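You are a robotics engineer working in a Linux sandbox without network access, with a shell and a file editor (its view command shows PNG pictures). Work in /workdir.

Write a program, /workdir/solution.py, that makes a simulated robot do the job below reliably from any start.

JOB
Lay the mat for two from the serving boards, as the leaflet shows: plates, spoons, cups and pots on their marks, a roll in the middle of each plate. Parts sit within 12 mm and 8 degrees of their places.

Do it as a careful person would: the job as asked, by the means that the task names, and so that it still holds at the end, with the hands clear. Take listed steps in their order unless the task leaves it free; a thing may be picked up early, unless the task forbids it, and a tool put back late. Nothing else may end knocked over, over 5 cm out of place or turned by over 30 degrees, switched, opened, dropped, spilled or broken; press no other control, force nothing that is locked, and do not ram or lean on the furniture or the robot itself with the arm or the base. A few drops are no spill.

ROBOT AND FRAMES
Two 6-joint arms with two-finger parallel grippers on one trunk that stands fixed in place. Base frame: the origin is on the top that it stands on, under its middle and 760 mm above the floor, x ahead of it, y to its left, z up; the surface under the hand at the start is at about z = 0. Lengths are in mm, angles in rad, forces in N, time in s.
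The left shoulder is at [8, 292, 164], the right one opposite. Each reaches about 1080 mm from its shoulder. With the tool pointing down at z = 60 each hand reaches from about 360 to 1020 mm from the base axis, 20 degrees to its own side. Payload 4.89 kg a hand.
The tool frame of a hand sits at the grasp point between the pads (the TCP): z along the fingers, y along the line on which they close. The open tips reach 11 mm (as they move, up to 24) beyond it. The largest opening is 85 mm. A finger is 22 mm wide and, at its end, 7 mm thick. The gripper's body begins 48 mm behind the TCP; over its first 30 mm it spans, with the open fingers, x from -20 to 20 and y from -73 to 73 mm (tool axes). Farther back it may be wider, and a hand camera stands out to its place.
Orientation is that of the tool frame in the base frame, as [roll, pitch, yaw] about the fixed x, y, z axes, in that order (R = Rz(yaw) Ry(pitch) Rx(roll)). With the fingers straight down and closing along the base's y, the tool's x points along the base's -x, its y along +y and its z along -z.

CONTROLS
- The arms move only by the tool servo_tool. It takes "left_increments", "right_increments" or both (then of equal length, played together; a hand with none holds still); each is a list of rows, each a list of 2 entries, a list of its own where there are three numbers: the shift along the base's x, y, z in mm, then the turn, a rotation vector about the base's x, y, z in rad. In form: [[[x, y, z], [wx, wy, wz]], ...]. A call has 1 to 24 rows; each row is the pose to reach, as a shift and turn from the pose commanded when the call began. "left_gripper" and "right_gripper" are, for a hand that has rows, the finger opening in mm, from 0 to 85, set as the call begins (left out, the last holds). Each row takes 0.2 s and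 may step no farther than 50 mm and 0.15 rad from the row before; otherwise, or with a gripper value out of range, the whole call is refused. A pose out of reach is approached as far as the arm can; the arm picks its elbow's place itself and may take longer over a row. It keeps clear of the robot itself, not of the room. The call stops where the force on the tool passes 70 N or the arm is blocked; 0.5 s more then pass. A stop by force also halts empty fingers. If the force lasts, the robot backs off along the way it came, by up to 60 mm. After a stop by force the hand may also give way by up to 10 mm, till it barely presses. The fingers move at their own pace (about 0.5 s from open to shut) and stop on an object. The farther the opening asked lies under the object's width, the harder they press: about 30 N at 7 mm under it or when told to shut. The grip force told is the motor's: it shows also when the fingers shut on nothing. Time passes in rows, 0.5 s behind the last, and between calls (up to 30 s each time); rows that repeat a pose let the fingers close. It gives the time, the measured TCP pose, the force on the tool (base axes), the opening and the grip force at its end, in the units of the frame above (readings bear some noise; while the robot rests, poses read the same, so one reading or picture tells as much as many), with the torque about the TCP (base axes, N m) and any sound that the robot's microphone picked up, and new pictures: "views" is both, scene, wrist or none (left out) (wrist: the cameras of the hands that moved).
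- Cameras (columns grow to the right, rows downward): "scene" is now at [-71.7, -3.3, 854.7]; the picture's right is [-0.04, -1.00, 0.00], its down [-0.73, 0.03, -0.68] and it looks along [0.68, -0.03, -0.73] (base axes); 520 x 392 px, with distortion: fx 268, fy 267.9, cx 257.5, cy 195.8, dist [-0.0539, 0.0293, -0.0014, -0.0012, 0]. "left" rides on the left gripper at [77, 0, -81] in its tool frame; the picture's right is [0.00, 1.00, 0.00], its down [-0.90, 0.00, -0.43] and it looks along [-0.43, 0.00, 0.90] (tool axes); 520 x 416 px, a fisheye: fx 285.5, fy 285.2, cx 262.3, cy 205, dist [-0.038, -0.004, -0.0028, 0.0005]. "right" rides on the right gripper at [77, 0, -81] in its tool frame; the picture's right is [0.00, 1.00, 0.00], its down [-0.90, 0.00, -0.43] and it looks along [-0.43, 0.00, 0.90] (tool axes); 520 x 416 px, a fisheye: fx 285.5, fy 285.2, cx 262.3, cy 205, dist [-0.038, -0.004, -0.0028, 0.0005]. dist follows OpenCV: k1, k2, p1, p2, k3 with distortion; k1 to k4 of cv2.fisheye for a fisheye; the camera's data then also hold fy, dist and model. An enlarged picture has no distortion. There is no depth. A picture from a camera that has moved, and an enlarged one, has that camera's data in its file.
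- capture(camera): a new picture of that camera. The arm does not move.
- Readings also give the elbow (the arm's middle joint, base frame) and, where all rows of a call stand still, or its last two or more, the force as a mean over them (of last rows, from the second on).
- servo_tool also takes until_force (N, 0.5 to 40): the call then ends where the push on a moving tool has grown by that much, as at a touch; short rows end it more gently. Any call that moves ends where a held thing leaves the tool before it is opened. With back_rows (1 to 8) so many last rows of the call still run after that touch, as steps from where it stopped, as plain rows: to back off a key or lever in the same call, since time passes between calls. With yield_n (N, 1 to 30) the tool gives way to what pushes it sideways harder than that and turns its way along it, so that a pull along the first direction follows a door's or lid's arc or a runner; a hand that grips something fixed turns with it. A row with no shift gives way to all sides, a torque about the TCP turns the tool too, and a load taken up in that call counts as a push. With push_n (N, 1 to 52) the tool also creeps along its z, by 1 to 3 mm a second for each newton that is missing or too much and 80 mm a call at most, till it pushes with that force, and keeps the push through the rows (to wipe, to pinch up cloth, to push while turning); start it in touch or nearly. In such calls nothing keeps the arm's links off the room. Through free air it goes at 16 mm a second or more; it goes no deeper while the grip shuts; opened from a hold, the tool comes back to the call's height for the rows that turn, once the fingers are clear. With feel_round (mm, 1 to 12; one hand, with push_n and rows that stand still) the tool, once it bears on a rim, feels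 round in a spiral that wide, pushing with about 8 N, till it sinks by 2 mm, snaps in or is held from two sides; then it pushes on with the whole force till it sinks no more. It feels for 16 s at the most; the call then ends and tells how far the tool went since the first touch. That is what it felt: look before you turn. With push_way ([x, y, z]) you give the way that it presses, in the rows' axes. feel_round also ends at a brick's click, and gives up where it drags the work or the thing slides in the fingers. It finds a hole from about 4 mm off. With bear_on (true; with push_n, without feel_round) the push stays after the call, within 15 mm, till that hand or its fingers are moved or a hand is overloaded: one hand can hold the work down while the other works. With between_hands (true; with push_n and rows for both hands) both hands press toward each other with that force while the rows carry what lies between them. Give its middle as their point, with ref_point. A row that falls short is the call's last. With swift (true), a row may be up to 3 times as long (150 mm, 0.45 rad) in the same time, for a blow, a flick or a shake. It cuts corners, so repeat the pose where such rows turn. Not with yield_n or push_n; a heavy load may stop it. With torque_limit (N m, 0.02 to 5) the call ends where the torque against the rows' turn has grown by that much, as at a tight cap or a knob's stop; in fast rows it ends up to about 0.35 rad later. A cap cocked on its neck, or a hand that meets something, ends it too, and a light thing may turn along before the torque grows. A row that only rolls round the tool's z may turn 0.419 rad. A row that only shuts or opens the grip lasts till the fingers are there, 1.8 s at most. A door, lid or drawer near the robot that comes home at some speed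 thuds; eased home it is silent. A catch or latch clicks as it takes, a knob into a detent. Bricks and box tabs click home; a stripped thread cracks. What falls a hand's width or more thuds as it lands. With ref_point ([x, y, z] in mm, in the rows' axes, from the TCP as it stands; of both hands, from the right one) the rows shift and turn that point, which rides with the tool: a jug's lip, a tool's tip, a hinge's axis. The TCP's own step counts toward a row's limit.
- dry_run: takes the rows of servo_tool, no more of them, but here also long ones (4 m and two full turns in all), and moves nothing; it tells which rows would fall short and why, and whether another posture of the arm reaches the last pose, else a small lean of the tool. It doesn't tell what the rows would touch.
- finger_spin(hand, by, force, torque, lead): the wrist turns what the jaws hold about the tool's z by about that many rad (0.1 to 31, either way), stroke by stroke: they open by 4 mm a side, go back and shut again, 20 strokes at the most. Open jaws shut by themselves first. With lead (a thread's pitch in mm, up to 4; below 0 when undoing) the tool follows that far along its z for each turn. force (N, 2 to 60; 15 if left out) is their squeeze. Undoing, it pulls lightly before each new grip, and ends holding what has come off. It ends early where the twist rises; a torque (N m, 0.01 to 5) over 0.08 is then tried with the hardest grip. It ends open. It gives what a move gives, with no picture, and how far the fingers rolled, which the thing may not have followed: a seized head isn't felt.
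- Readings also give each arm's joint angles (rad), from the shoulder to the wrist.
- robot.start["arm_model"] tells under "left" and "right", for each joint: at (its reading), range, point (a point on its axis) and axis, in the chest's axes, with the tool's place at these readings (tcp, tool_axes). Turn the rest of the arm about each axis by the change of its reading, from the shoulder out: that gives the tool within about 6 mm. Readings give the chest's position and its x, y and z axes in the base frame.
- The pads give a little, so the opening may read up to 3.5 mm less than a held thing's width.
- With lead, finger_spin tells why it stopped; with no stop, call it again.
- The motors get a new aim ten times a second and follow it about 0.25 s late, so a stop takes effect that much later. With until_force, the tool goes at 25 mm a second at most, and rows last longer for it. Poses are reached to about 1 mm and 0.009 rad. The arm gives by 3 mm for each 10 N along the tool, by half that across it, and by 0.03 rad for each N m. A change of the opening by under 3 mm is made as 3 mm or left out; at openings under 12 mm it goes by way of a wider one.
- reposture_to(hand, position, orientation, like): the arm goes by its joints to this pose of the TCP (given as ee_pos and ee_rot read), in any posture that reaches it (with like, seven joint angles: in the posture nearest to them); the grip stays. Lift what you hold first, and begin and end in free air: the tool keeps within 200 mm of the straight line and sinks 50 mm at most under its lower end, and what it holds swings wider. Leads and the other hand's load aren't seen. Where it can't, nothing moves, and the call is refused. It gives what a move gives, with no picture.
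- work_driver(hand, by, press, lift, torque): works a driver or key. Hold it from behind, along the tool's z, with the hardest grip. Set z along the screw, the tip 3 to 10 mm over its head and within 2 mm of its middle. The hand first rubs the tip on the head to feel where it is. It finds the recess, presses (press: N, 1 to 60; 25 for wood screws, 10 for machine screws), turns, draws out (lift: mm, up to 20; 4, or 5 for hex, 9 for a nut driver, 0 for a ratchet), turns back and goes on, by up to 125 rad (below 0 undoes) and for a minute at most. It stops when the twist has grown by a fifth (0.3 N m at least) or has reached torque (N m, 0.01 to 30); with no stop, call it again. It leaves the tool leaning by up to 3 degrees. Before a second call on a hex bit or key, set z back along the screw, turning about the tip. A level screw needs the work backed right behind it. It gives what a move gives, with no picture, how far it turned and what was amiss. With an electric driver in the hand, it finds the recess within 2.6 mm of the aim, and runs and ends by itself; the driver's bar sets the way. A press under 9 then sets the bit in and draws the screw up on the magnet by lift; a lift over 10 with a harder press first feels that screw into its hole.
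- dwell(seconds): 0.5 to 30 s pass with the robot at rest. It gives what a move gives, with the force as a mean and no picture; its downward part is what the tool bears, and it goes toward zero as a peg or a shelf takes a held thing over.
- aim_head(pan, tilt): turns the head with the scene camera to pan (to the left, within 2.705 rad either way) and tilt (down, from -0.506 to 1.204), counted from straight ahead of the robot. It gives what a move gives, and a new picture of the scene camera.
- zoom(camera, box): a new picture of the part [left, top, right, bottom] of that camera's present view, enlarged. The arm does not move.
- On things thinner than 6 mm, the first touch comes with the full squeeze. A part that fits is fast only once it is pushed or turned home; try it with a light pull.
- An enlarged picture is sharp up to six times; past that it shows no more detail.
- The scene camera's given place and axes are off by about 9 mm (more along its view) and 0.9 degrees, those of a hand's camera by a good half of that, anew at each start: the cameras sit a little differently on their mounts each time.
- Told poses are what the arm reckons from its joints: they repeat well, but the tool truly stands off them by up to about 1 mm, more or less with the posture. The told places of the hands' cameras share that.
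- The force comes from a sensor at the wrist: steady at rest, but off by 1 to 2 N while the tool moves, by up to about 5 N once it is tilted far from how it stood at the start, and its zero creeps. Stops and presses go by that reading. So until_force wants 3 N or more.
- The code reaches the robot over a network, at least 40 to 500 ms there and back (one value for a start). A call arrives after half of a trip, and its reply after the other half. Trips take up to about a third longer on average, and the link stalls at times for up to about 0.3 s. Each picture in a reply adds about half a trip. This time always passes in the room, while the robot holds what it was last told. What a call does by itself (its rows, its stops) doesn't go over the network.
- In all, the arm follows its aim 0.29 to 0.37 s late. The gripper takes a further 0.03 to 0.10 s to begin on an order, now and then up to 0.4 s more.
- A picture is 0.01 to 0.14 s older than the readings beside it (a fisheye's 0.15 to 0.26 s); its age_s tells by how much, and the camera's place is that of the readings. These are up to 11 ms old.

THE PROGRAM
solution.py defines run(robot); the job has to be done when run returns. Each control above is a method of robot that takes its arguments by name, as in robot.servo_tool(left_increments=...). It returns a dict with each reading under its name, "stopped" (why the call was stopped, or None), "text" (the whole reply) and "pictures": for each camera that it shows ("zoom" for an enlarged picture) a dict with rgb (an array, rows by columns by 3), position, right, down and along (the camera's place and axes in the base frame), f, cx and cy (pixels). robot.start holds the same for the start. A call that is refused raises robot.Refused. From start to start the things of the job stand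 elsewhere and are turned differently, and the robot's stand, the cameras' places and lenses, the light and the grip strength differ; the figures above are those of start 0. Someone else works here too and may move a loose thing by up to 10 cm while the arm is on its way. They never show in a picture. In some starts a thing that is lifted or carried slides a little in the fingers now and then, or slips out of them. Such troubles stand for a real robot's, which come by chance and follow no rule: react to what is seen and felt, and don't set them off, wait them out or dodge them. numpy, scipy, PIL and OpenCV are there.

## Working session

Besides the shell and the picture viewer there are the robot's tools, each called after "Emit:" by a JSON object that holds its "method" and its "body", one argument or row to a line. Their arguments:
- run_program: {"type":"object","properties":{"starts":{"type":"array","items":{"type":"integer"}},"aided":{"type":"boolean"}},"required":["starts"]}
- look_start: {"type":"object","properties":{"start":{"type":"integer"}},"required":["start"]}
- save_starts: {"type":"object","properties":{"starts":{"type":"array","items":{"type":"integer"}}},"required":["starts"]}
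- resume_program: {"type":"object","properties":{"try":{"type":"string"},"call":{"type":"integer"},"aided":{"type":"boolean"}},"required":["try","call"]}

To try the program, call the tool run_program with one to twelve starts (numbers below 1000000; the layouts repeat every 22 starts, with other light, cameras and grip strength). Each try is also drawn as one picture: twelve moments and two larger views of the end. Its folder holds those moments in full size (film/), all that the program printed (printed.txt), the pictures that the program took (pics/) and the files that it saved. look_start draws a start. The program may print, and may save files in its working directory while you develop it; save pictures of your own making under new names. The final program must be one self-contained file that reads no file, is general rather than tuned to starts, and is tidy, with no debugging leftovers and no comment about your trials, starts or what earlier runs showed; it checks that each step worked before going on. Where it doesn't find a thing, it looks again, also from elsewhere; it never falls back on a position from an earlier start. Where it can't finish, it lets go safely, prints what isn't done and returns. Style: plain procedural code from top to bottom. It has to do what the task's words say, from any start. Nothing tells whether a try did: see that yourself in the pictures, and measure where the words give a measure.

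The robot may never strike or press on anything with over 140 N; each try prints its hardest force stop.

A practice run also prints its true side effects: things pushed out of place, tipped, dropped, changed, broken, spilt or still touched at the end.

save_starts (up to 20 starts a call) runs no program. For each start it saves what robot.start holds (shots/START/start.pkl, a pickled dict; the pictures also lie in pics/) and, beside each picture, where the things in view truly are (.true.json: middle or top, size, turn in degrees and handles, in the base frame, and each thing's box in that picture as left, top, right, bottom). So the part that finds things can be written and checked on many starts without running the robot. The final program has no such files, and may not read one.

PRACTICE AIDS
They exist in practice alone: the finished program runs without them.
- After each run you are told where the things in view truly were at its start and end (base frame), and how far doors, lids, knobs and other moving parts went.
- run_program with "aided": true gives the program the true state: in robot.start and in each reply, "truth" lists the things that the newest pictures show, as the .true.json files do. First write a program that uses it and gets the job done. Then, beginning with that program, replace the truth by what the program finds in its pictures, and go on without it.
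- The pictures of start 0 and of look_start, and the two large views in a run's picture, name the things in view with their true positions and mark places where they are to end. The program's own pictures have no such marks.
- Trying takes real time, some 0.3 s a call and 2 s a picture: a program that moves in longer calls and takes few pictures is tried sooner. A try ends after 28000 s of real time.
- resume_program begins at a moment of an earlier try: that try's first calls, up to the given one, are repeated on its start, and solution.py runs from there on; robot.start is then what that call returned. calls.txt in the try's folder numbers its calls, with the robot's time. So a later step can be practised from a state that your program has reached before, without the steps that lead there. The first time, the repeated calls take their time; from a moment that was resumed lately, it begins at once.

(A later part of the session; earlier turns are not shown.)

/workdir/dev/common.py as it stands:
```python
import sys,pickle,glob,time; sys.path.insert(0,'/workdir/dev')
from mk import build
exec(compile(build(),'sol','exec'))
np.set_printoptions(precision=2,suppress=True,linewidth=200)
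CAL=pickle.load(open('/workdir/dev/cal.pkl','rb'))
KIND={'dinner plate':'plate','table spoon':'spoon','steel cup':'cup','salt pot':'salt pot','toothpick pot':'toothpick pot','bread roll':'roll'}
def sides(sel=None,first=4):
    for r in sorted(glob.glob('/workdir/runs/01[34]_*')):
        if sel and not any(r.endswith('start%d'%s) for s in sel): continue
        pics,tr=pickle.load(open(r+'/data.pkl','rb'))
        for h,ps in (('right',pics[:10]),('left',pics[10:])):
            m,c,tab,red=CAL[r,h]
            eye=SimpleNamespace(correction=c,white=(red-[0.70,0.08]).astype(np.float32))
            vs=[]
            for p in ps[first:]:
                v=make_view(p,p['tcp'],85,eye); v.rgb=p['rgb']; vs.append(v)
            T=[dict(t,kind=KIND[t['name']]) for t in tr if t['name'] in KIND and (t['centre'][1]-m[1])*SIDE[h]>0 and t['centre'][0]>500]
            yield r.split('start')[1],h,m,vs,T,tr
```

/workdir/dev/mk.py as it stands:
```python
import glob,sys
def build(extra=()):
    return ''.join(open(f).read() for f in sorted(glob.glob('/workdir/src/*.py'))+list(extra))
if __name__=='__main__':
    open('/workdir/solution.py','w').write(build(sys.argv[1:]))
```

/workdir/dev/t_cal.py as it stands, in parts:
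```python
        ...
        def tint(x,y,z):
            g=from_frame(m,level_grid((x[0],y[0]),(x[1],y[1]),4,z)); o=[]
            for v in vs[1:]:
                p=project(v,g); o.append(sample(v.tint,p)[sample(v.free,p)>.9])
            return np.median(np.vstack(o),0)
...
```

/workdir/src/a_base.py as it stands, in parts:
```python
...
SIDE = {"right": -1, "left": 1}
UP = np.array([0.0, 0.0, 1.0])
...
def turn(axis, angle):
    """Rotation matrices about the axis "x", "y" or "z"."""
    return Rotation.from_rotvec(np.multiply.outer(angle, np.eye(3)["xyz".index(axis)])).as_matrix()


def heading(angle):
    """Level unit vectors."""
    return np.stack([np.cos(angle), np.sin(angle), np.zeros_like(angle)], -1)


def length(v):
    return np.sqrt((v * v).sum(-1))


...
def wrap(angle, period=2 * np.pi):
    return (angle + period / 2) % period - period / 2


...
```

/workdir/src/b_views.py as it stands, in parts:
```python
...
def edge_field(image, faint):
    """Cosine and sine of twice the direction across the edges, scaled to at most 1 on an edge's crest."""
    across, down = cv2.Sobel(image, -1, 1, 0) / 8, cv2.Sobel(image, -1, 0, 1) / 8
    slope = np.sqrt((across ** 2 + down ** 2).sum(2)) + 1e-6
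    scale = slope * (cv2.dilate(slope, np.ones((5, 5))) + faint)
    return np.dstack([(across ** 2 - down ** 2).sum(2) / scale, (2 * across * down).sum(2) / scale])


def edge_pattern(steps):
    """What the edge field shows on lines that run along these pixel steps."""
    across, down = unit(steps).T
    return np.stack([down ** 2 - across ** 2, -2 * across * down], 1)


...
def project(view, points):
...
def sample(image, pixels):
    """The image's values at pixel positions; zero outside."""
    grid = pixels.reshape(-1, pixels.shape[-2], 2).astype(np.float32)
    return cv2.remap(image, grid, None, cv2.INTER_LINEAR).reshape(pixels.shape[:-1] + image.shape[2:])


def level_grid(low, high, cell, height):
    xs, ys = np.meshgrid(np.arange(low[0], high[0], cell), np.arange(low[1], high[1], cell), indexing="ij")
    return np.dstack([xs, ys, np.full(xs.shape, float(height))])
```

View /workdir/v/a.png

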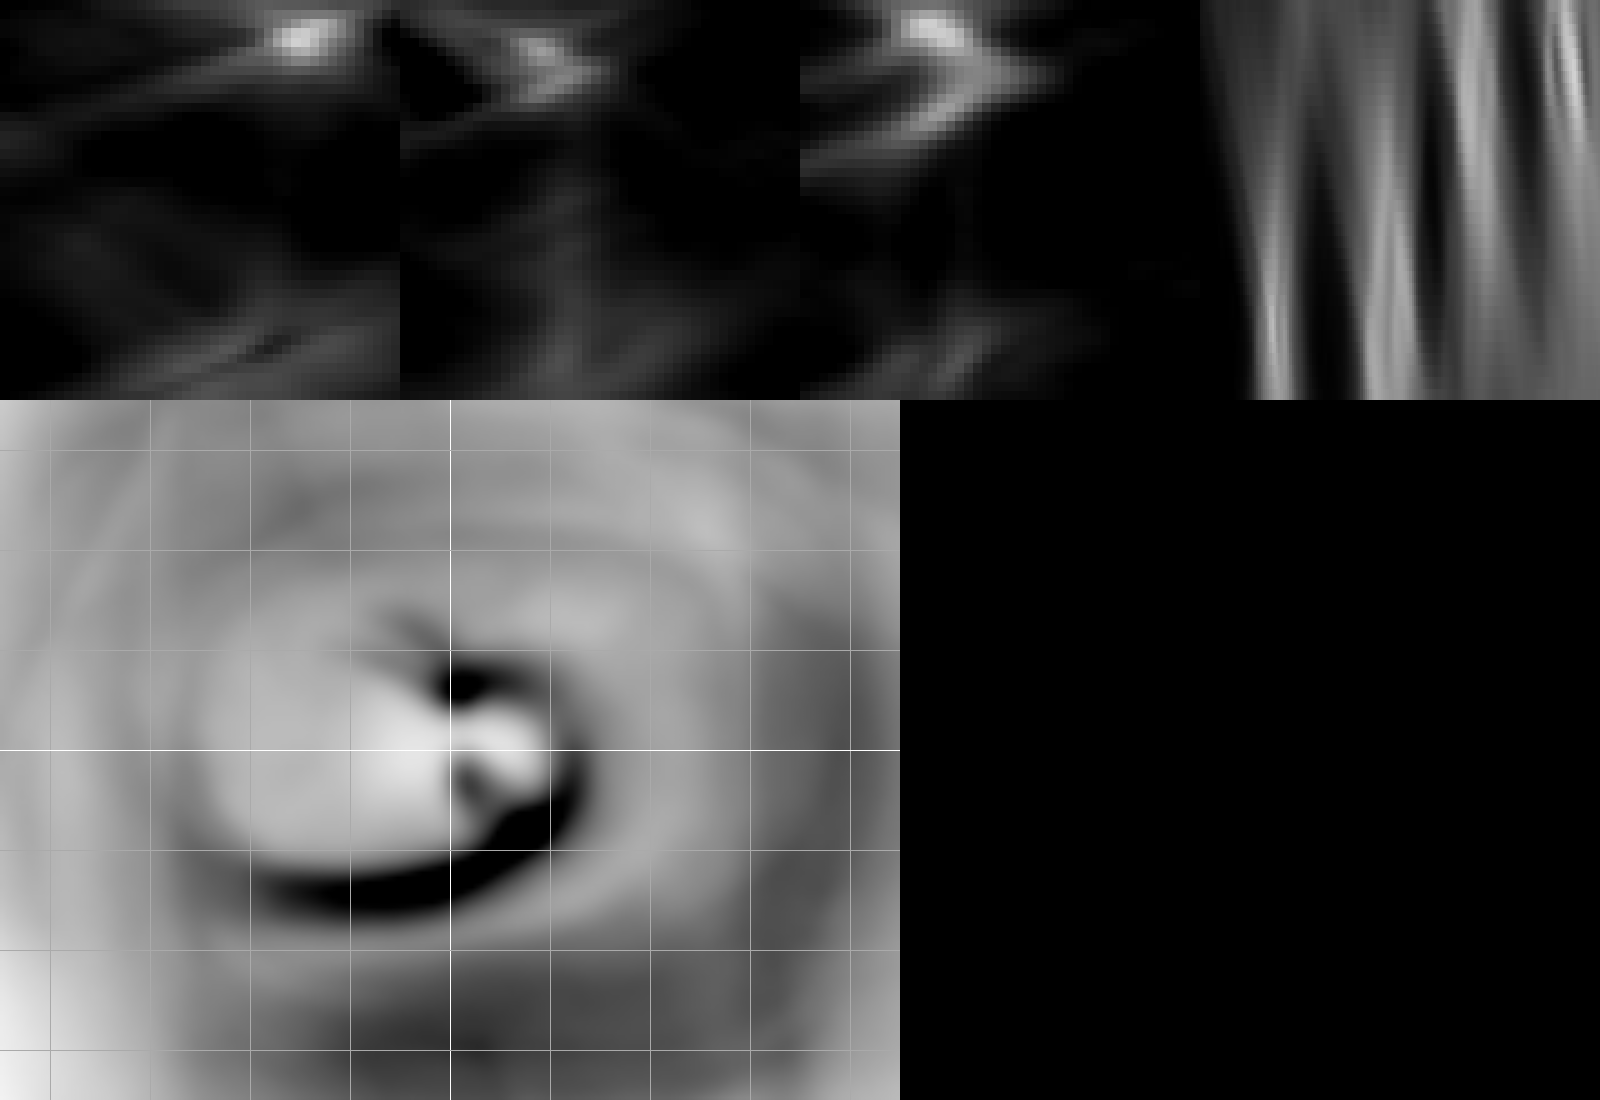

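```bash
cd /workdir && cat > src/e_find.py <<'E'


# ---------------------------------------------------------------- the parts and how they look

def ring(radius, z, count=40):
    """A closed loop around the z axis."""
    return heading(np.linspace(0, 2 * np.pi, count + 1)) * radius + z * UP


def evenly(line, spacing):
    """Points at even distances along a line."""
    marks = np.r_[0, np.cumsum(length(np.diff(line, axis=0)))]
    at = np.linspace(0, marks[-1], int(marks[-1] / spacing) + 2)
    return np.stack([np.interp(at, marks, column) for column in line.T], 1)


def spots(*rings):
    return np.concatenate([ring(radius, z, 6)[1:] for radius, z in rings])


def roll_ring(scale, z):
    loop = ring(1, 0)
    return loop / (np.abs(loop) ** 2.9).sum(1, keepdims=True) ** (1 / 2.9) * [35.3 * scale, 26.8 * scale, 0] + z * UP


STEEL, CRUST, GREEN, WOOD, MAT_RED = (0.0, 0.03), (0.28, 0.68), (-0.72, 0.57), (0.13, 0.28), (0.70, 0.08)
HANDLE_EDGE = np.array([(-86, 1, -5), (-80, 4, -4), (-68, 5.8, -2), (-48, 6.5, 1), (-25, 5.7, 4), (0, 4.1, 6), (28, 3, 7)])
ROLL_GROOVE = np.array([(-16, -14, 17), (-8, -15, 17), (0, -14, 17), (7, -9, 17), (11, -5, 17)])

# Each part in its own frame (origin in its middle, z up): half its height, the loops that span its
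# hull, the edges that show on top, spots of known tint, and the height of its plainest outline.
PARTS = {
    "plate": SimpleNamespace(
        half=13.5, hull=[], level=11, tint=STEEL, spots=spots((60, -11), (102, 11)),
        edges=[ring(114.3, 12), ring(90.5, 8), ring(73, -8), ring(46.5, -10.5)]),
    "spoon": SimpleNamespace(
        half=8.5, hull=[], level=4, tint=STEEL,
        spots=np.r_[spots((12, 3)) + [60, 0, 0], HANDLE_EDGE[1:] * [1, 0, 1]],
        edges=[ring(1, 4) * [26.5, 20.3, 1] + [60, 0, 0], HANDLE_EDGE, HANDLE_EDGE * [1, -1, 1]]),
    "cup": SimpleNamespace(
        half=36, hull=[ring(27.3, 35.5), ring(23.5, -34)], level=35, tint=STEEL, spots=spots((9, 36), (20, 36)),
        edges=[ring(26.3, 35)]),
    "salt pot": SimpleNamespace(
        half=37, hull=[ring(11, 37), ring(17.3, 31), ring(18, 10), ring(18, -36)], level=32, tint=STEEL,
        spots=spots((5, 35), (12, 33)), edges=[ring(17.3, 32)]),
    "toothpick pot": SimpleNamespace(
        half=37, hull=[ring(17.5, 37), ring(18, 20), ring(17, -36)], level=35, tint=GREEN,
        spots=spots((5, 29), (12, 29)), edges=[ring(17.2, 37)]),
    "roll": SimpleNamespace(
        half=20.5, level=-3, tint=CRUST, spots=spots((8, 5), (20, 0)) * [1.35, 1, 1], edges=[],
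        hull=[roll_ring(*a) for a in ((0.85, -20), (0.97, -13), (1, -4), (0.95, 5), (0.8, 13), (0.5, 19))]),
}


def tint_match(tint, wanted):
    """1 for the wanted tint, falling to 0 for others."""
    return np.exp(-((tint - wanted) ** 2).sum(-1) / (2 * (0.07 + 0.17 * length(np.array(wanted))) ** 2))


def outline(kind, pose, view):
    """Points of the part (in its own frame) where edges should show, and the pattern of these edges."""
    part, (pos, rot) = PARTS[kind], pose
    lines = list(part.edges) if (view.place - pos) @ rot[:, 2] > part.half else []
    if part.hull:
        body = np.concatenate(part.hull)
        corners = cv2.convexHull(project(view, pos + body @ rot.T).astype(np.float32), returnPoints=False)[:, 0]
        lines.append(body[np.r_[corners, corners[0]]])
    lines = [evenly(line, 12 if kind == "plate" else 4) for line in lines]
    steps = np.concatenate([np.diff(project(view, pos + line @ rot.T), axis=0) for line in lines])
    return np.concatenate([(line[1:] + line[:-1]) / 2 for line in lines]), edge_pattern(steps)


def match(views, kind, pose, positions, rotations, sharp=True):
    """How well the pictures agree with each of many poses near `pose`, from 0 to about 1."""
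    part = PARTS[kind]
    edges, tints, edge_count, tint_count = 0.0, 0.0, 0.0, 0.0
    for view in views:
        if (pose[0] - view.place) @ view.axes[2] < 40:
            continue
        points, pattern = outline(kind, pose, view)
        edge_seen, tint_seen = (sample(view.free, project(view, pose[0] + p @ pose[1].T)) for p in (points, part.spots))
        if edge_seen.mean() < 0.15:
            continue
        pixels = project(view, positions[:, None] + points @ rotations.transpose(0, 2, 1))
        edges += (sample(view.edges[sharp], pixels) * pattern).sum(2) @ edge_seen / len(points)
        pixels = project(view, positions[:, None] + part.spots @ rotations.transpose(0, 2, 1))
        tints += tint_match(sample(view.tint, pixels), part.tint) @ tint_seen
        edge_count, tint_count = edge_count + edge_seen.mean(), tint_count + tint_seen.sum()
    return edges / (edge_count + 0.15) * (0.3 + 0.7 * tints / (tint_count + 1)) + np.zeros(len(positions))


def refine(views, kind, pose, spread):
    """Climb to the best pose nearby. `spread` is the search's first width along and about x, y, z."""
    random, spread = np.random.default_rng(0), np.array(spread, float)
    cloud = np.diag(spread ** 2)
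    for stage in range(12):
        steps = random.multivariate_normal(np.zeros(6), cloud, 160, method="eigh")
        rotations = Rotation.from_rotvec(steps[:, 3:]).as_matrix() @ pose[1]
        best = steps[np.argsort(-match(views, kind, pose, pose[0] + steps[:, :3], rotations, stage > 3))[:20]]
        step = best.mean(0)
        pose = pose[0] + step[:3], Rotation.from_rotvec(step[3:]).as_matrix() @ pose[1]
        cloud = 0.25 * cloud + 0.75 * best.T @ best / len(best)
    return SimpleNamespace(kind=kind, pose=pose, score=match(views, kind, pose, pose[0][None], pose[1][None])[0])


def likely_poses(views, kind, area, height, rotations, count):
    """The best poses from a search over the whole area, in the pictures laid flat at the outline's height."""
    part, cell = PARTS[kind], 2.0
    lift = part.level * rotations[0][2, 2]
    grid = level_grid(*area, cell, height + lift)
    layers, weight = np.zeros(grid.shape, np.float32), np.zeros(grid.shape[:2], np.float32)
    for view in views:
        pixels = project(view, grid)
        free = cv2.erode(sample(view.free, pixels), np.ones((3, 3)))
        found = np.dstack([edge_field(sample(view.logs, pixels), 0.025), tint_match(sample(view.tint, pixels), part.tint)])
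        layers, weight = layers + found * free[..., None], weight + free
    layers = cv2.GaussianBlur(layers / (weight[..., None] + 0.3), (0, 0), 0.8)
    above = SimpleNamespace(place=1e4 * UP, axes=np.array([[0, 1, 0], [1, 0, 0], [0, 0, -1]]), focal=1e4 / cell,
                            middle=0, fisheye=None)
    margin = 64
    layers = np.pad(layers, ((margin, margin), (margin, margin), (0, 0)))

    def moved(points):
        for column, row in np.rint(project(above, points)).astype(int) + margin:
            yield layers[row:row + grid.shape[0], column:column + grid.shape[1]]

    scores = []
    for rot in rotations:
        points, pattern = outline(kind, (np.zeros(3), rot), above)
        edges = sum(m[..., 0] * p[0] + m[..., 1] * p[1] for m, p in zip(moved(points @ rot.T), pattern.astype(np.float32)))
        tints = sum(m[..., 2] for m in moved(part.spots @ rot.T))
        scores.append(edges / len(points) * (0.3 + 0.7 * tints / len(part.spots)))
    best, which = np.max(scores, 0), np.argmax(scores, 0)
    peaks = np.argwhere(best == cv2.dilate(best, np.ones((15, 15))))
    peaks = peaks[np.argsort(-best[tuple(peaks.T)])[:count]]
    return [(grid[i, j] - lift * UP, rotations[which[i, j]]) for i, j in peaks]
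E
cat > dev/t_find.py <<'E'
exec(open('/workdir/dev/common.py').read())
kinds=sys.argv[1].split(',')
for s,h,m,vs,T,tr in sides([int(a) for a in sys.argv[2:]] or [24,27,29,32,33,39,42,43]):
    off=np.r_[m[:2]-[760,round(m[1]/10)*10],0]
    ys=sorted((m[1]-SIDE[h]*80,m[1]+SIDE[h]*800)); area=((450,ys[0]),(980,ys[1]))
    for t in T:
        k=t['kind']
        if k not in kinds: continue
        t0=time.time()
        rots=turn('z',{'spoon':np.arange(0,6.28,.105),'roll':np.arange(0,3.14,.26)}.get(k,np.zeros(1)))
        P=likely_poses(vs,k,area,PARTS[k].half+6,rots,4); t1=time.time()
        sp={'plate':[3,3,3,.01,.01,0],'spoon':[3,3,3,.02,.02,.04],'roll':[3,3,3,.1,.1,.12]}.get(k,[3,3,3,.06,.06,0])
        F=[refine(vs,k,p,sp) for p in P]
        c=np.array(t['centre'])+off
        i=int(np.argmax([f.score for f in F])); f=F[i]
        print(s,h[0],k,i,'err',f.pose[0]-c,'yaw %.1f'%wrap(np.degrees(np.arctan2(f.pose[1][1,0],f.pose[1][0,0]))-t['yaw'],360 if k=='spoon' else 180) if k in('spoon','roll') else '','tilt %.0f/%d'%(np.degrees(np.arccos(f.pose[1][2,2])),t['tilt']),'%.2f'%f.score,'false',np.array([g.score for g in F if length(g.pose[0]-c)>15]),'%.1f %.1f'%(t1-t0,time.time()-t1))
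E
python dev/t_find.py plate,spoon & python dev/t_find.py "cup,salt pot,toothpick pot,roll" > /tmp/o2; wait; sort -k3,3 -s /tmp/o2
```

```text
24 r plate 0 err [-0.39 -0.89 -3.2 ]  tilt 2/0 0.47 false [0.24 0.08 0.05] 0.2 0.5
24 r spoon 2 err [-118.33  -24.25   -5.63] yaw -179.9 tilt 5/0 0.39 false [0.34 0.3  0.39 0.32] 1.5 0.3
24 l plate 0 err [-0.32 -0.21 -0.65]  tilt 1/0 0.44 false [0.2  0.09 0.05] 0.1 0.5
24 l spoon 1 err [-1.61 -0.17  0.09] yaw 0.6 tilt 1/1 0.44 false [0.32 0.28 0.26] 1.4 0.2
27 r plate 0 err [-0.57 -0.23 -1.14]  tilt 1/0 0.51 false [0.09 0.05 0.04] 0.1 0.5
27 r spoon 0 err [-0.92  0.27 -0.84] yaw -0.4 tilt 3/1 0.53 false [0.43 0.24 0.29] 1.5 0.3
27 l plate 0 err [-1.1   0.25  1.01]  tilt 1/0 0.53 false [0.22 0.11 0.09] 0.2 0.4
27 l spoon 0 err [ 0.32  0.26 -0.47] yaw -0.2 tilt 1/0 0.50 false [0.36 0.29 0.34] 1.5 0.3
29 r plate 0 err [-1.7  -0.32 -1.95]  tilt 1/0 0.46 false [0.24 0.09 0.05] 0.1 0.5
29 r spoon 0 err [-1.57  1.29 -0.26] yaw -0.5 tilt 1/1 0.55 false [0.26 0.25 0.26] 1.4 0.2
29 l plate 0 err [-0.31  0.1  -1.06]  tilt 1/0 0.46 false [0.21 0.08 0.07] 0.1 0.4
29 l spoon 0 err [ 0.48  0.41 -1.41] yaw -0.3 tilt 1/0 0.48 false [0.27 0.28 0.25] 1.5 0.2
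32 r plate 0 err [-1.55  0.12 -1.09]  tilt 0/0 0.52 false [0.26 0.09 0.07] 0.1 0.5
32 r spoon 2 err [-1.09  1.17 -0.89] yaw 0.3 tilt 1/1 0.45 false [0.33 0.36 0.37] 1.5 0.4
32 l plate 0 err [-0.89  0.94 -1.37]  tilt 2/0 0.44 false [0.19 0.18 0.15] 0.1 0.5
32 l spoon 0 err [ 0.33  0.23 -0.7 ] yaw -0.2 tilt 2/0 0.43 false [0.37 0.23 0.26] 1.5 0.2
33 r plate 0 err [-1.72 -0.65 -2.23]  tilt 2/0 0.48 false [0.24 0.09 0.07] 0.1 0.5
33 r spoon 0 err [-1.99 -0.14 -1.12] yaw 0.1 tilt 1/0 0.49 false [0.38 0.3  0.32] 1.3 0.3
33 l plate 0 err [-1.59 -0.16 -0.67]  tilt 1/0 0.41 false [0.21 0.11 0.1 ] 0.1 0.5
33 l spoon 1 err [-1.14  0.    0.12] yaw -0.3 tilt 1/1 0.52 false [0.37 0.33 0.41] 1.4 0.3
39 r plate 0 err [-1.39 -0.14 -0.93]  tilt 1/0 0.45 false [0.23 0.1  0.05] 0.1 0.5
39 r spoon 0 err [-1.27 -0.55 -1.4 ] yaw 0.1 tilt 4/0 0.40 false [0.26 0.31 0.3 ] 1.4 0.2
39 l plate 0 err [-0.98 -0.21 -0.99]  tilt 1/0 0.45 false [0.08 0.08 0.08] 0.1 0.4
39 l spoon 0 err [-2.35 -0.02  0.04] yaw -0.2 tilt 1/2 0.45 false [0.4  0.33 0.26] 1.4 0.3
42 r plate 0 err [-1.55 -0.   -0.47]  tilt 0/0 0.47 false [0.22 0.2  0.09] 0.1 0.4
42 r spoon 0 err [ 0.24 -0.24 -0.95] yaw -0.1 tilt 1/0 0.42 false [0.3  0.22 0.35] 1.3 0.3
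42 l plate 0 err [-0.98 -1.12 -0.92]  tilt 2/0 0.42 false [0.09 0.09 0.09] 0.1 0.4
42 l spoon 0 err [-0.46  1.62 -0.73] yaw -0.0 tilt 1/0 0.47 false [0.28 0.27 0.38] 1.3 0.3
43 r plate 0 err [-0.54  0.23 -1.27]  tilt 1/0 0.51 false [0.26 0.11 0.08] 0.1 0.5
43 r spoon 0 err [-0.39  0.27 -0.25] yaw -0.3 tilt 1/1 0.52 false [0.46 0.39 0.27] 1.4 0.3
43 l plate 0 err [-0.85  0.65 -0.63]  tilt 1/0 0.50 false [0.22 0.1  0.07] 0.1 0.5
43 l spoon 0 err [ 0.7   0.48 -1.52] yaw -0.2 tilt 1/0 0.49 false [0.34 0.33 0.25] 1.3 0.2
24 r cup 0 err [-1.71 -1.97 -1.16]  tilt 3/0 0.41 false [0.17 0.13 0.15] 0.1 0.2
24 l cup 0 err [-3.9   0.51  1.03]  tilt 4/0 0.37 false [0.15 0.18 0.14] 0.1 0.3
27 r cup 0 err [-1.24 -0.92  0.23]  tilt 2/0 0.31 false [0.13 0.17 0.13] 0.1 0.3
27 l cup 0 err [-0.59 -0.78 -0.1 ]  tilt 8/8 0.27 false [0.12 0.23 0.13] 0.1 0.3
29 r cup 0 err [ 0.17 -0.97  0.21]  tilt 2/0 0.38 false [0.16 0.15 0.1 ] 0.1 0.3
29 l cup 0 err [-1.41 -0.51 -0.65]  tilt 2/0 0.38 false [0.13 0.32 0.25] 0.1 0.2
32 r cup 0 err [-1.66 -2.07  0.79]  tilt 2/0 0.30 false [0.26 0.22 0.11] 0.1 0.4
32 l cup 1 err [-42.95 457.05  22.69]  tilt 8/86 0.21 false [0.15 0.21 0.1  0.16] 0.1 0.2
33 r cup 0 err [-1.99 -0.84  0.74]  tilt 1/0 0.36 false [0.21 0.11 0.09] 0.1 0.2
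33 l cup 0 err [-1.07  0.    3.79]  tilt 2/0 0.36 false [0.16 0.16 0.21] 0.1 0.3
39 r cup 0 err [-0.23 -0.91 -0.72]  tilt 12/10 0.40 false [0.11 0.23 0.18] 0.1 0.3
39 l cup 0 err [-2.35 -0.09 -0.32]  tilt 3/0 0.38 false [0.27 0.13 0.18] 0.1 0.3
42 r cup 0 err [-2.73  0.47 -0.11]  tilt 3/0 0.34 false [0.19 0.18 0.18] 0.1 0.3
42 l cup 0 err [-2.14 -0.11  0.68]  tilt 2/0 0.41 false [0.15 0.21 0.28] 0.1 0.2
43 r cup 0 err [-0.65 -1.67 -0.35]  tilt 3/0 0.32 false [0.12 0.12 0.1 ] 0.1 0.3
43 l cup 0 err [-1.8   1.81 -0.  ]  tilt 3/0 0.34 false [0.23 0.25 0.14] 0.1 0.3
24 r roll 0 err [ 0.93 -1.33 -1.33] yaw 2.7 tilt 17/21 0.61 false [0.15 0.12 0.13] 0.3 0.2
24 l roll 0 err [-1.56  0.39  0.26] yaw -0.1 tilt 10/0 0.56 false [0.2  0.2  0.09] 0.3 0.2
27 r roll 0 err [-0.35  1.07  1.91] yaw -2.6 tilt 13/0 0.61 false [0.14 0.13 0.13] 0.3 0.2
27 l roll 0 err [-1.19 -0.68  4.13] yaw 2.1 tilt 11/0 0.57 false [0.2  0.16 0.13] 0.3 0.2
29 r roll 0 err [-2.4  -0.26  0.68] yaw 2.0 tilt 7/0 0.62 false [0.15 0.11 0.11] 0.3 0.2
29 l roll 0 err [-1.87  0.24 -1.1 ] yaw -1.4 tilt 8/16 0.51 false [0.17 0.13 0.12] 0.3 0.2
32 r roll 0 err [-1.27 -1.78 -2.3 ] yaw 2.6 tilt 10/0 0.57 false [0.2  0.14 0.11] 0.3 0.2
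32 l roll 0 err [-0.57 -0.89  3.5 ] yaw 2.3 tilt 13/0 0.59 false [0.26 0.15 0.2 ] 0.3 0.2
33 r roll 0 err [-0.91 -1.16  3.38] yaw -0.2 tilt 17/0 0.58 false [0.15 0.12 0.1 ] 0.3 0.2
33 l roll 0 err [-2.92  0.44  1.76] yaw -0.2 tilt 18/0 0.60 false [0.23 0.24 0.14] 0.3 0.2
39 r roll 0 err [-2.05 -0.14  0.83] yaw 2.0 tilt 8/0 0.62 false [0.15 0.11 0.13] 0.3 0.2
39 l roll 0 err [-3.05  0.52  0.88] yaw 1.0 tilt 12/0 0.54 false [0.15 0.14 0.1 ] 0.3 0.2
42 r roll 0 err [-2.6   0.2   0.49] yaw 0.0 tilt 13/0 0.57 false [0.15 0.1  0.12] 0.3 0.2
42 l roll 0 err [ 0.02 -2.17 -0.54] yaw 2.3 tilt 18/0 0.58 false [0.22 0.14 0.15] 0.3 0.2
43 r roll 0 err [-1.65 -0.14 -0.05] yaw 2.5 tilt 5/20 0.53 false [0.15 0.13 0.1 ] 0.3 0.2
43 l roll 0 err [-1.46  1.31 -0.94] yaw -2.6 tilt 20/0 0.61 false [0.14 0.14 0.12] 0.3 0.2
24 r salt pot 0 err [ 0.06  0.02 -0.2 ]  tilt 1/0 0.45 false [0.26 0.14 0.21] 0.1 0.3
27 r salt pot 0 err [-0.29 -0.34  0.95]  tilt 1/0 0.46 false [0.15 0.25 0.18] 0.1 0.2
29 r salt pot 0 err [-1.03 -0.29  1.56]  tilt 1/0 0.43 false [0.26 0.18 0.14] 0.1 0.3
32 r salt pot 1 err [-1.68 -0.71  0.75]  tilt 1/0 0.47 false [0.23 0.14 0.17] 0.1 0.2
33 r salt pot 0 err [-1.76 -0.64  2.31]  tilt 1/0 0.47 false [0.22 0.18 0.14] 0.1 0.3
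39 r salt pot 0 err [-0.66 -0.27  1.88]  tilt 1/0 0.37 false [0.29 0.18 0.14] 0.1 0.3
42 r salt pot 0 err [-0.22 -0.67  1.73]  tilt 1/0 0.39 false [0.16 0.14 0.03] 0.1 0.3
43 r salt pot 0 err [-0.89 -0.2   2.09]  tilt 1/0 0.45 false [0.22 0.14 0.14] 0.1 0.3
24 l toothpick pot 0 err [-0.8  -1.28  0.93]  tilt 2/0 0.50 false [0.07 0.07 0.09] 0.1 0.2
27 l toothpick pot 0 err [-0.75  0.32 -1.01]  tilt 2/0 0.51 false [0.07 0.06 0.08] 0.1 0.2
29 l toothpick pot 0 err [ 0.46  2.04 -0.6 ]  tilt 3/0 0.44 false [0.06 0.06 0.08] 0.1 0.2
32 l toothpick pot 0 err [-0.43  0.93 -0.84]  tilt 1/0 0.53 false [0.07 0.07 0.08] 0.1 0.2
33 l toothpick pot 0 err [-1.94  0.58  0.6 ]  tilt 2/0 0.49 false [0.06 0.09 0.07] 0.1 0.2
39 l toothpick pot 3 err [-176.82 -682.43   31.37]  tilt 19/90 0.12 false [0.05 0.07 0.08 0.12] 0.1 0.2
42 l toothpick pot 0 err [ 1.56  1.02 -2.59]  tilt 2/0 0.38 false [0.07 0.12 0.07] 0.1 0.2
43 l toothpick pot 0 err [-0.13  0.62 -1.94]  tilt 2/0 0.48 false [0.07 0.12 0.07] 0.1 0.2
```

```bash
cd /workdir && cat > dev/t_roll.py <<'E'
exec(open('/workdir/dev/common.py').read())
from scipy.optimize import minimize
D=[]
for s,h,m,vs,T,tr in sides([24,27,29,32,33,39,42,43]):
    off=np.r_[m[:2]-[760,round(m[1]/10)*10],0]
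    t=[t for t in T if t['kind']=='roll'][0]
    if t['tilt']>2: continue
    pose=(np.array(t['centre'])+off+[-1,0,.5],turn('z',np.radians(t['yaw'])))
    vs=[v for v in vs if sample(v.free,project(v,pose[0][None]))[0]>.5]
    for v in vs: v.logs=None; v.rgb=None
    D.append((vs,pose))
Z=[-20,-14,-5,4,12,18]
def hull(x):
    o=[]
    for i,z in enumerate(Z):
        l=ring(1,0); p=x[0]; l=l/(np.abs(l)**p).sum(1,keepdims=True)**(1/p)
        o.append((l*[x[2+i]*10,x[8+i]*10,0])@turn('z',x[1]/10).T+z*UP+[x[14+i]*10,x[20+i]*10,0])
    return o
def f(x,sharp):
    PARTS['roll'].hull=hull(x); return -np.mean([match(vs,'roll',p,p[0][None],p[1][None],sharp)[0] for vs,p in D])
sc=np.array([.85,.97,1,.95,.8,.5]); x=np.r_[2.9,0,3.53*sc,2.68*sc,np.zeros(12)]
print(f(x,True))
rng=np.random.default_rng(0); sg=np.r_[.15,.15,np.full(12,.12),np.full(12,.06)*float(sys.argv[1])]
for it in range(30):
    X=x+rng.normal(size=(40,len(x)))*sg*(1-it/45); y=np.array([f(a,it>5) for a in X]); x=X[np.argsort(y)[:8]].mean(0)
print(f(x,True),x[:2],x[2:].reshape(4,6)*10,sep='\n')
E
python dev/t_roll.py 0 > /tmp/o1 & python dev/t_roll.py 1; wait; cat /tmp/o1
```

```text
-0.5097001040900818
-0.5796522556388098
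[3.06 0.23]
[[32.58 32.56 34.65 33.96 27.91 16.67]
 [22.06 24.02 26.82 26.4  23.63 12.31]
 [-0.22 -0.81 -0.23  0.67 -0.27 -0.27]
 [ 0.52  0.69  0.09  0.03 -0.23 -0.16]]
-0.5097001040900818
-0.5764610813080561
[3.   0.35]
[[31.96 32.46 34.66 33.57 29.02 15.78]
 [21.01 23.76 26.94 26.7  23.55 15.33]
 [ 0.    0.    0.    0.    0.    0.  ]
 [ 0.    0.    0.    0.    0.    0.  ]]
```

```bash
cd /workdir && python - <<'E'
s=open('src/e_find.py').read()
a=s.index("def roll_ring"); b=s.index("STEEL,")
s=s[:a]+'''def rounded_box(a, b, z):
    loop = ring(1, 0)
    return (loop / np.cbrt((np.abs(loop) ** 3).sum(1, keepdims=True)) * [a, b, 0]) @ turn("z", -0.03) + z * UP


'''+s[b:]
s=s.replace('''hull=[roll_ring(*a) for a in ((0.85, -20), (0.97, -13), (1, -4), (0.95, 5), (0.8, 13), (0.5, 19))]),''',
'''hull=[rounded_box(*size) for size in ((32, 21.5, -20), (32.5, 24, -14), (34.7, 26.9, -5), (33.7, 26.6, 4),
                                              (28.5, 23.5, 12), (16, 14, 18))]),''')
a=s.index("def outline"); b=s.index("def refine")
s=s[:a]+'''def outline(kind, pose, view):
    """Where edges should show (in the part's frame), their pattern, and which belong to the main line."""
    part, (pos, rot) = PARTS[kind], pose
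    standing = rot[2, 2] > 0.7
    lines = list(part.edges) if (view.place - pos) @ rot[:, 2] > part.half else []
    if part.hull:
        body = np.concatenate(part.hull)
        corners = cv2.convexHull(project(view, pos + body @ rot.T).astype(np.float32), returnPoints=False)[:, 0]
        lines.insert(len(lines) if standing else 0, body[np.r_[corners, corners[0]]])
    lines = [evenly(line, 12 if kind == "plate" else 4) for line in lines or part.edges]
    steps = np.concatenate([np.diff(project(view, pos + line @ rot.T), axis=0) for line in lines])
    points = np.concatenate([(line[1:] + line[:-1]) / 2 for line in lines])
    return points, edge_pattern(steps), np.arange(len(points)) < len(lines[0]) - 1


def verdict(whole, main, tint):
    """One score from the agreement of all edges, of the main line and of the tint."""
    return np.sqrt(np.maximum(whole, 0.01) * np.maximum(main, 0.01)) * (0.3 + 0.7 * tint)


def match(views, kind, pose, positions, rotations, sharp=True):
    """How well the pictures agree with each of many poses near `pose`, from 0 to about 1."""
    part = PARTS[kind]
    sums, counts = np.zeros((3, len(positions))), np.full((3, 1), 0.15)
    for view in views:
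        if (pose[0] - view.place) @ view.axes[2] < 40:
            continue
        points, pattern, main = outline(kind, pose, view)
        seen, spots_seen = (sample(view.free, project(view, pose[0] + p @ pose[1].T)) for p in (points, part.spots))
        if seen.mean() < 0.15:
            continue
        weights = seen / len(seen), seen * main / main.sum(), spots_seen / len(spots_seen)
        edges, tints = (sample(image, project(view, positions[:, None] + p @ rotations.transpose(0, 2, 1)))
                        for image, p in ((view.edges[sharp], points), (view.tint, part.spots)))
        edges = (edges * pattern).sum(2)
        sums += [edges @ weights[0], edges @ weights[1], tint_match(tints, part.tint) @ weights[2]]
        counts[:, 0] += [w.sum() for w in weights]
    return verdict(*(sums / counts)) * at_rest(kind, positions, rotations)


def lowest(kind, positions, rotations):
    """The height of the part's lowest point."""
    part = PARTS[kind]
    if not part.hull:
        return positions[..., 2] - part.half
    return positions[..., 2] + (rotations[..., 2, :] @ np.concatenate(part.hull).T).min(-1)


def at_rest(kind, positions, rotations):
    """1 for poses in which a part rests flat on the table, the mat or a board; less for others."""
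    gap = np.maximum(np.abs(lowest(kind, positions, rotations) - 4) - 4, 0)
    tilt = np.arccos(np.clip(rotations[..., 2, 2], -1, 1))
    return (0.7 + 0.3 * np.exp(-(gap / 6) ** 2)) * (0.8 + 0.2 * np.exp(-(wrap(tilt, np.pi / 2) / 0.3) ** 2))


'''+s[b:]
a=s.index("        points, pattern = outline(kind, (np.zeros"); b=s.index("    best, which")
s=s[:a]+'''        points, pattern, main = outline(kind, (np.zeros(3), rot), above)
        edges = [m[..., 0] * p[0] + m[..., 1] * p[1] for m, p in zip(moved(points @ rot.T, layers), pattern.astype(np.float32))]
        tints = [m[..., 2] for m in moved(part.spots @ rot.T, layers)]
        scores.append(verdict(*(sum(maps) / len(maps) for maps in (edges, edges[:main.sum()], tints))))
'''.replace(", layers)",")")+s[b:]
open('src/e_find.py','w').write(s)
s=open('dev/t_find.py').read()
s=s.replace("np.array([g.score for g in F if length(g.pose[0]-c)>15])","[(round(float(g.score),2),min(T,key=lambda u:length(g.pose[0]-u['centre']))['kind'][:5],int(min(length(g.pose[0]-u['centre']) for u in T))) for g in sorted(F,key=lambda g:-g.score) if length(g.pose[0]-c)>15][:1]")
open('dev/t_find.py','w').write(s)
E
python dev/t_find.py spoon & python dev/t_find.py "cup,salt pot,roll" > /tmp/o2; wait; sort -k3,3 -s /tmp/o2
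```

```text
24 r spoon 0 err [-1.33 -0.25 -2.09] yaw 0.3 tilt 1/0 0.43 false [(0.34, 'salt ', 62)] 2.1 0.3
24 l spoon 0 err [-1.47 -0.12 -0.14] yaw 0.7 tilt 1/1 0.39 false [(0.28, 'tooth', 84)] 1.9 0.3
27 r spoon 0 err [-0.85  0.19 -1.03] yaw -0.4 tilt 2/1 0.48 false [(0.28, 'spoon', 282)] 1.8 0.3
27 l spoon 0 err [ 0.13  0.29 -1.08] yaw -0.1 tilt 2/0 0.45 false [(0.26, 'tooth', 107)] 1.8 0.3
29 r spoon 0 err [-1.4   0.84 -0.67] yaw -0.5 tilt 2/1 0.49 false [(0.28, 'roll', 106)] 1.8 0.3
29 l spoon 0 err [-0.74  0.41 -1.43] yaw -0.2 tilt 1/0 0.43 false [(0.24, 'spoon', 304)] 2.0 0.2
32 r spoon 1 err [-1.1   1.19 -0.86] yaw 0.4 tilt 2/1 0.41 false [(0.35, 'spoon', 304)] 1.8 0.4
32 l spoon 0 err [ 0.37  0.27 -1.19] yaw -0.3 tilt 1/0 0.41 false [(0.36, 'cup', 366)] 1.9 0.3
33 r spoon 0 err [-2.   -0.19 -1.47] yaw 0.2 tilt 1/0 0.48 false [(0.27, 'cup', 128)] 1.8 0.3
33 l spoon 1 err [-1.14  0.07 -0.03] yaw -0.3 tilt 1/1 0.47 false [(0.34, 'spoon', 324)] 1.9 0.3
39 r spoon 0 err [-1.39 -0.41 -1.62] yaw 0.2 tilt 2/0 0.37 false [(0.26, 'cup', 286)] 2.0 0.3
39 l spoon 0 err [-1.15  1.01  6.38] yaw -1.2 tilt 5/2 0.39 false [(0.37, 'spoon', 117)] 1.8 0.3
42 r spoon 0 err [ 0.31 -0.18 -1.68] yaw -0.1 tilt 2/0 0.39 false [(0.31, 'spoon', 321)] 1.9 0.4
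42 l spoon 0 err [-0.46  1.71 -0.81] yaw -0.1 tilt 2/0 0.44 false [(0.29, 'cup', 417)] 1.9 0.3
43 r spoon 0 err [-0.45  0.61 -0.55] yaw -0.3 tilt 2/1 0.47 false [(0.29, 'spoon', 257)] 1.9 0.3
43 l spoon 0 err [ 0.62  0.61 -2.03] yaw -0.4 tilt 3/0 0.46 false [(0.28, 'tooth', 92)] 2.0 0.3
24 r cup 0 err [-1.58 -1.88 -0.53]  tilt 3/0 0.47 false [(0.15, 'spoon', 213)] 0.2 0.3
24 l cup 0 err [-2.87  0.39  0.43]  tilt 3/0 0.44 false [(0.18, 'spoon', 332)] 0.1 0.3
27 r cup 0 err [-1.48 -1.33 -0.1 ]  tilt 3/0 0.36 false [(0.17, 'spoon', 115)] 0.2 0.3
27 l cup 0 err [-0.58 -1.17 -0.36]  tilt 6/8 0.31 false [(0.19, 'tooth', 109)] 0.2 0.3
29 r cup 0 err [ 0.18 -1.1  -0.48]  tilt 2/0 0.43 false [(0.16, 'spoon', 143)] 0.1 0.4
29 l cup 0 err [-1.29 -0.11 -0.32]  tilt 2/0 0.46 false [(0.2, 'plate', 266)] 0.1 0.2
32 r cup 0 err [-1.27 -1.89 -0.23]  tilt 2/0 0.37 false [(0.22, 'plate', 50)] 0.2 0.3
32 l cup 0 err [  57.42 -269.14   14.8 ]  tilt 4/86 0.16 false [(0.16, 'cup', 276)] 0.1 0.2
33 r cup 0 err [-1.68 -0.99  0.06]  tilt 1/0 0.40 false [(0.19, 'spoon', 100)] 0.1 0.3
33 l cup 0 err [-2.7  -1.54  1.06]  tilt 3/0 0.43 false [(0.22, 'spoon', 291)] 0.1 0.3
39 r cup 0 err [-0.66 -0.58  0.15]  tilt 12/10 0.42 false [(0.18, 'spoon', 122)] 0.1 0.3
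39 l cup 0 err [-2.08  0.01  0.02]  tilt 2/0 0.47 false [(0.21, 'tooth', 112)] 0.1 0.3
42 r cup 0 err [-2.35  0.11 -0.12]  tilt 2/0 0.40 false [(0.17, 'spoon', 148)] 0.1 0.3
42 l cup 0 err [-1.25 -1.78  0.81]  tilt 3/0 0.48 false [(0.21, 'plate', 233)] 0.1 0.3
43 r cup 0 err [-0.79 -1.57 -0.39]  tilt 3/0 0.37 false [(0.15, 'plate', 55)] 0.1 0.4
43 l cup 0 err [-1.51  1.43  0.03]  tilt 2/0 0.40 false [(0.19, 'spoon', 72)] 0.2 0.4
24 r roll 0 err [-0.26 -0.19 -1.29] yaw -0.4 tilt 2/21 0.61 false [(0.14, 'spoon', 266)] 0.4 0.2
24 l roll 0 err [-0.59 -0.15 -0.35] yaw -0.6 tilt 1/0 0.58 false [(0.17, 'plate', 204)] 0.4 0.2
27 r roll 0 err [-0.15 -0.44 -0.06] yaw -1.4 tilt 2/0 0.60 false [(0.14, 'spoon', 261)] 0.4 0.2
27 l roll 0 err [-0.56 -0.08  0.08] yaw -1.0 tilt 3/0 0.55 false [(0.18, 'plate', 197)] 0.4 0.2
29 r roll 0 err [-1.05 -0.06 -0.96] yaw 0.1 tilt 1/0 0.63 false [(0.15, 'spoon', 254)] 0.3 0.3
29 l roll 0 err [-0.18  0.44 -2.57] yaw -3.8 tilt 4/16 0.51 false [(0.15, 'plate', 198)] 0.4 0.2
32 r roll 0 err [-1.27 -0.5  -0.61] yaw -2.0 tilt 2/0 0.57 false [(0.18, 'roll', 20)] 0.4 0.3
32 l roll 0 err [-0.3  -0.29  1.62] yaw -1.4 tilt 4/0 0.55 false [(0.23, 'plate', 191)] 0.4 0.2
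33 r roll 0 err [-1.57  0.1   0.33] yaw -1.8 tilt 1/0 0.57 false [(0.14, 'spoon', 300)] 0.4 0.2
33 l roll 0 err [-1.82  0.41  1.17] yaw 0.1 tilt 4/0 0.59 false [(0.23, 'plate', 205)] 0.4 0.2
39 r roll 0 err [-0.72 -0.01 -0.31] yaw -0.5 tilt 1/0 0.64 false [(0.14, 'spoon', 304)] 0.4 0.2
39 l roll 0 err [-0.97  0.25 -0.53] yaw -0.9 tilt 2/0 0.57 false [(0.14, 'plate', 200)] 0.4 0.2
42 r roll 0 err [-0.92 -0.05 -1.99] yaw -1.5 tilt 3/0 0.53 false [(0.15, 'spoon', 310)] 0.4 0.2
42 l roll 0 err [-0.89 -0.61  0.84] yaw -0.7 tilt 2/0 0.60 false [(0.17, 'plate', 187)] 0.4 0.2
43 r roll 0 err [-1.51 -0.04 -0.13] yaw -0.1 tilt 2/20 0.52 false [(0.14, 'spoon', 261)] 0.4 0.2
43 l roll 0 err [-0.21  0.32  0.31] yaw -1.4 tilt 3/0 0.61 false [(0.15, 'spoon', 380)] 0.4 0.2
24 r salt pot 0 err [-0.17 -0.07 -0.15]  tilt 1/0 0.43 false [(0.21, 'cup', 6)] 0.2 0.3
27 r salt pot 0 err [ 0.09 -0.42  0.19]  tilt 1/0 0.41 false [(0.2, 'cup', 409)] 0.1 0.2
29 r salt pot 0 err [-0.74 -0.23  0.73]  tilt 1/0 0.40 false [(0.23, 'cup', 9)] 0.1 0.3
32 r salt pot 1 err [-1.62 -1.02 -0.85]  tilt 1/0 0.39 false [(0.24, 'plate', 37)] 0.1 0.3
33 r salt pot 0 err [-1.82 -0.73  1.65]  tilt 2/0 0.42 false [(0.19, 'cup', 9)] 0.1 0.4
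39 r salt pot 0 err [-0.19 -0.36  1.03]  tilt 1/0 0.38 false [(0.22, 'cup', 21)] 0.1 0.3
42 r salt pot 0 err [ 0.04 -0.6   1.01]  tilt 1/0 0.38 false [(0.18, 'spoon', 361)] 0.1 0.3
43 r salt pot 0 err [-0.88 -0.18  1.17]  tilt 2/0 0.43 false [(0.18, 'roll', 57)] 0.1 0.3
```

```bash
cd /workdir && python - <<'E'
s=open('src/e_find.py').read()
s=s.replace("* (0.3 + 0.7 * tint)","* (0.15 + 0.85 * tint ** 2)")
s=s.replace("sums, counts = np.zeros((3, len(positions))), np.full((3, 1), 0.15)","sums, counts = np.zeros((3, len(positions))), np.array([[0.15], [0.15], [0.01]])")
s=s.replace("np.r_[spots((12, 3)) + [60, 0, 0], HANDLE_EDGE[1:] * [1, 0, 1]]","np.r_[spots((8, 3), (14, 3)) + [60, 0, 0], HANDLE_EDGE[2:] * [1, 0, 1]]")
open('src/e_find.py','w').write(s)
E
cat > dev/t_lie.py <<'E'
exec(open('/workdir/dev/common.py').read())
for s,h,m,vs,T,tr in sides([10,17,32,39,24,33]):
    if h=='right' and s in('10','17'): continue
    off=np.r_[m[:2]-[760,round(m[1]/10)*10],0]
    ys=sorted((m[1]-SIDE[h]*80,m[1]+SIDE[h]*800)); area=((450,ys[0]),(980,ys[1]))
    for t in T:
        k=t['kind']
        if k not in ('cup','salt pot','toothpick pot'): continue
        t0=time.time()
        rots=turn('z',np.arange(0,6.28,.175))@turn('y',np.pi/2)
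        P=likely_poses(vs,k,area,(26 if k=='cup' else 18)+4,rots,5); t1=time.time()
        F=[refine(vs,k,(p[0],turn('z',a)@p[1]),[3,3,3,.03,.03,.08]) for p in P for a in (0,np.pi)]
        c=np.array(t['centre'])+off
        print(s,h[0],k,t['tilt'],'%.1f %.1f'%(t1-t0,time.time()-t1))
        for f in sorted(F,key=lambda g:-g.score)[:3 if t['tilt']>45 else 1]: print('    %.2f'%f.score,f.pose[0]-c,f.pose[1][:,2])
E
python dev/t_find.py spoon | cut -c1-130 & python dev/t_lie.py > /tmp/o2; wait; cat /tmp/o2
```

```text
24 r spoon 0 err [-1.38 -0.22 -2.11] yaw 0.4 tilt 1/0 0.37 false [(0.27, 'salt ', 62)] 2.1 0.3
24 l spoon 1 err [210.68 207.13  -5.66] yaw 87.9 tilt 5/1 0.29 false [(0.29, 'tooth', 91)] 1.8 0.3
27 r spoon 0 err [-0.82  0.15 -1.02] yaw -0.4 tilt 2/1 0.40 false [(0.22, 'roll', 47)] 1.7 0.4
27 l spoon 0 err [ 0.13  0.31 -1.12] yaw -0.1 tilt 2/0 0.39 false [(0.25, 'tooth', 107)] 1.8 0.3
29 r spoon 0 err [-1.43  0.87 -0.51] yaw -0.5 tilt 2/1 0.44 false [(0.24, 'cup', 143)] 1.9 0.4
29 l spoon 0 err [-0.76  0.37 -1.46] yaw -0.2 tilt 1/0 0.35 false [(0.22, 'cup', 335)] 1.8 0.3
32 r spoon 0 err [-1.08  1.25 -0.78] yaw 0.3 tilt 2/1 0.34 false [(0.29, 'roll', 55)] 1.8 0.4
32 l spoon 0 err [ 0.38  0.27 -1.12] yaw -0.3 tilt 1/0 0.31 false [(0.28, 'roll', 124)] 1.7 0.4
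33 r spoon 0 err [-2.   -0.19 -1.41] yaw 0.2 tilt 1/0 0.43 false [(0.25, 'cup', 106)] 1.7 0.3
33 l spoon 0 err [-1.17  0.14  0.06] yaw -0.3 tilt 1/1 0.38 false [(0.26, 'plate', 174)] 1.7 0.3
39 r spoon 0 err [-1.18 -0.44 -1.61] yaw 0.1 tilt 2/0 0.26 false [(0.23, 'cup', 240)] 1.7 0.3
39 l spoon 0 err [-1.09  1.03  6.66] yaw -1.2 tilt 5/2 0.29 false [(0.26, 'spoon', 117)] 1.7 0.3
42 r spoon 0 err [ 0.27 -0.25 -1.52] yaw -0.0 tilt 2/0 0.29 false [(0.2, 'cup', 164)] 1.7 0.3
42 l spoon 0 err [-0.51  1.52 -0.6 ] yaw -0.1 tilt 2/0 0.36 false [(0.25, 'roll', 99)] 1.7 0.3
43 r spoon 0 err [-0.45  0.84 -0.4 ] yaw -0.2 tilt 2/1 0.42 false [(0.22, 'cup', 138)] 1.7 0.3
43 l spoon 0 err [ 0.61  0.62 -1.9 ] yaw -0.4 tilt 3/0 0.37 false [(0.27, 'tooth', 99)] 1.6 0.2
10 l cup 86 1.1 0.7
    0.31 [-53.1   84.37   1.97] [ 1.   -0.02 -0.01]
    0.25 [-89.15  34.29   6.25] [ 0.98 -0.19 -0.07]
    0.21 [-51.32  82.64   0.76] [-1.    0.01  0.02]
10 l toothpick pot 0 0.8 0.5
    0.06 [ 127.77 -479.65  -20.34] [ 0.01 -1.   -0.03]
17 l cup 0 0.9 0.7
    0.25 [-28.31 303.71 -12.28] [ 0.04  0.99 -0.14]
17 l toothpick pot 90 0.8 0.6
    0.33 [-4.82 -2.64  7.45] [-0.04  1.    0.01]
    0.26 [-3.25 64.48  1.12] [ 0.02 -1.    0.02]
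    0.07 [-2.75 -0.54  3.26] [-0.   -1.    0.05]
24 r cup 0 1.0 0.9
    0.15 [ 69.81 135.63  -7.13] [ 0.96 -0.27 -0.  ]
24 r salt pot 0 0.8 0.5
    0.42 [118.91 393.18 -20.8 ] [-0.    1.    0.02]
24 l cup 0 1.0 0.8
    0.20 [-39.04 245.58 -13.16] [-0.01  0.99  0.12]
24 l toothpick pot 0 0.8 0.6
    0.06 [  1.33 -21.1  -26.97] [0.98 0.19 0.  ]
32 r cup 0 1.0 0.8
    0.28 [-304.14  -15.77  -20.56] [-1.    0.    0.05]
32 r salt pot 0 0.8 0.6
    0.34 [ 39.57 591.94 -22.53] [ 0.  1. -0.]
32 l cup 86 0.9 0.7
    0.37 [0.64 0.01 1.74] [-0.06 -0.99  0.1 ]
    0.21 [ 9.58 93.95 -5.08] [0.04 1.   0.05]
    0.19 [-11.81  66.34  10.15] [-1.    0.02 -0.01]
32 l toothpick pot 0 0.8 0.6
    0.07 [-201.12 -184.82  -19.83] [ 0.02  1.   -0.06]
33 r cup 0 0.9 0.6
    0.26 [-307.07  218.49  -20.16] [-1.   -0.    0.05]
33 r salt pot 0 0.8 0.5
    0.27 [119.34 265.49 -28.82] [-0.  1. -0.]
33 l cup 0 0.9 0.6
    0.30 [-342.99   65.74  -16.02] [ 1.    0.   -0.02]
33 l toothpick pot 0 0.8 0.7
    0.06 [   2.11 -366.44  -27.4 ] [ 1.   -0.01 -0.01]
39 r cup 10 1.0 0.7
    0.29 [-364.04  -96.98  -13.91] [ 1.   -0.   -0.06]
39 r salt pot 0 0.9 0.5
    0.32 [ 25.46 540.79 -27.36] [0. 1. 0.]
39 l cup 0 1.0 0.6
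    0.28 [-94.13 293.29 -13.32] [ 0.02 -0.99 -0.13]
39 l toothpick pot 90 0.8 0.5
    0.39 [-1.78 -0.79  1.05] [-0.04  1.    0.04]
    0.10 [-4.47 59.26 10.2 ] [ 0.1  -0.94 -0.33]
    0.08 [-1.69  0.23  0.72] [ 0.04 -1.   -0.  ]
```

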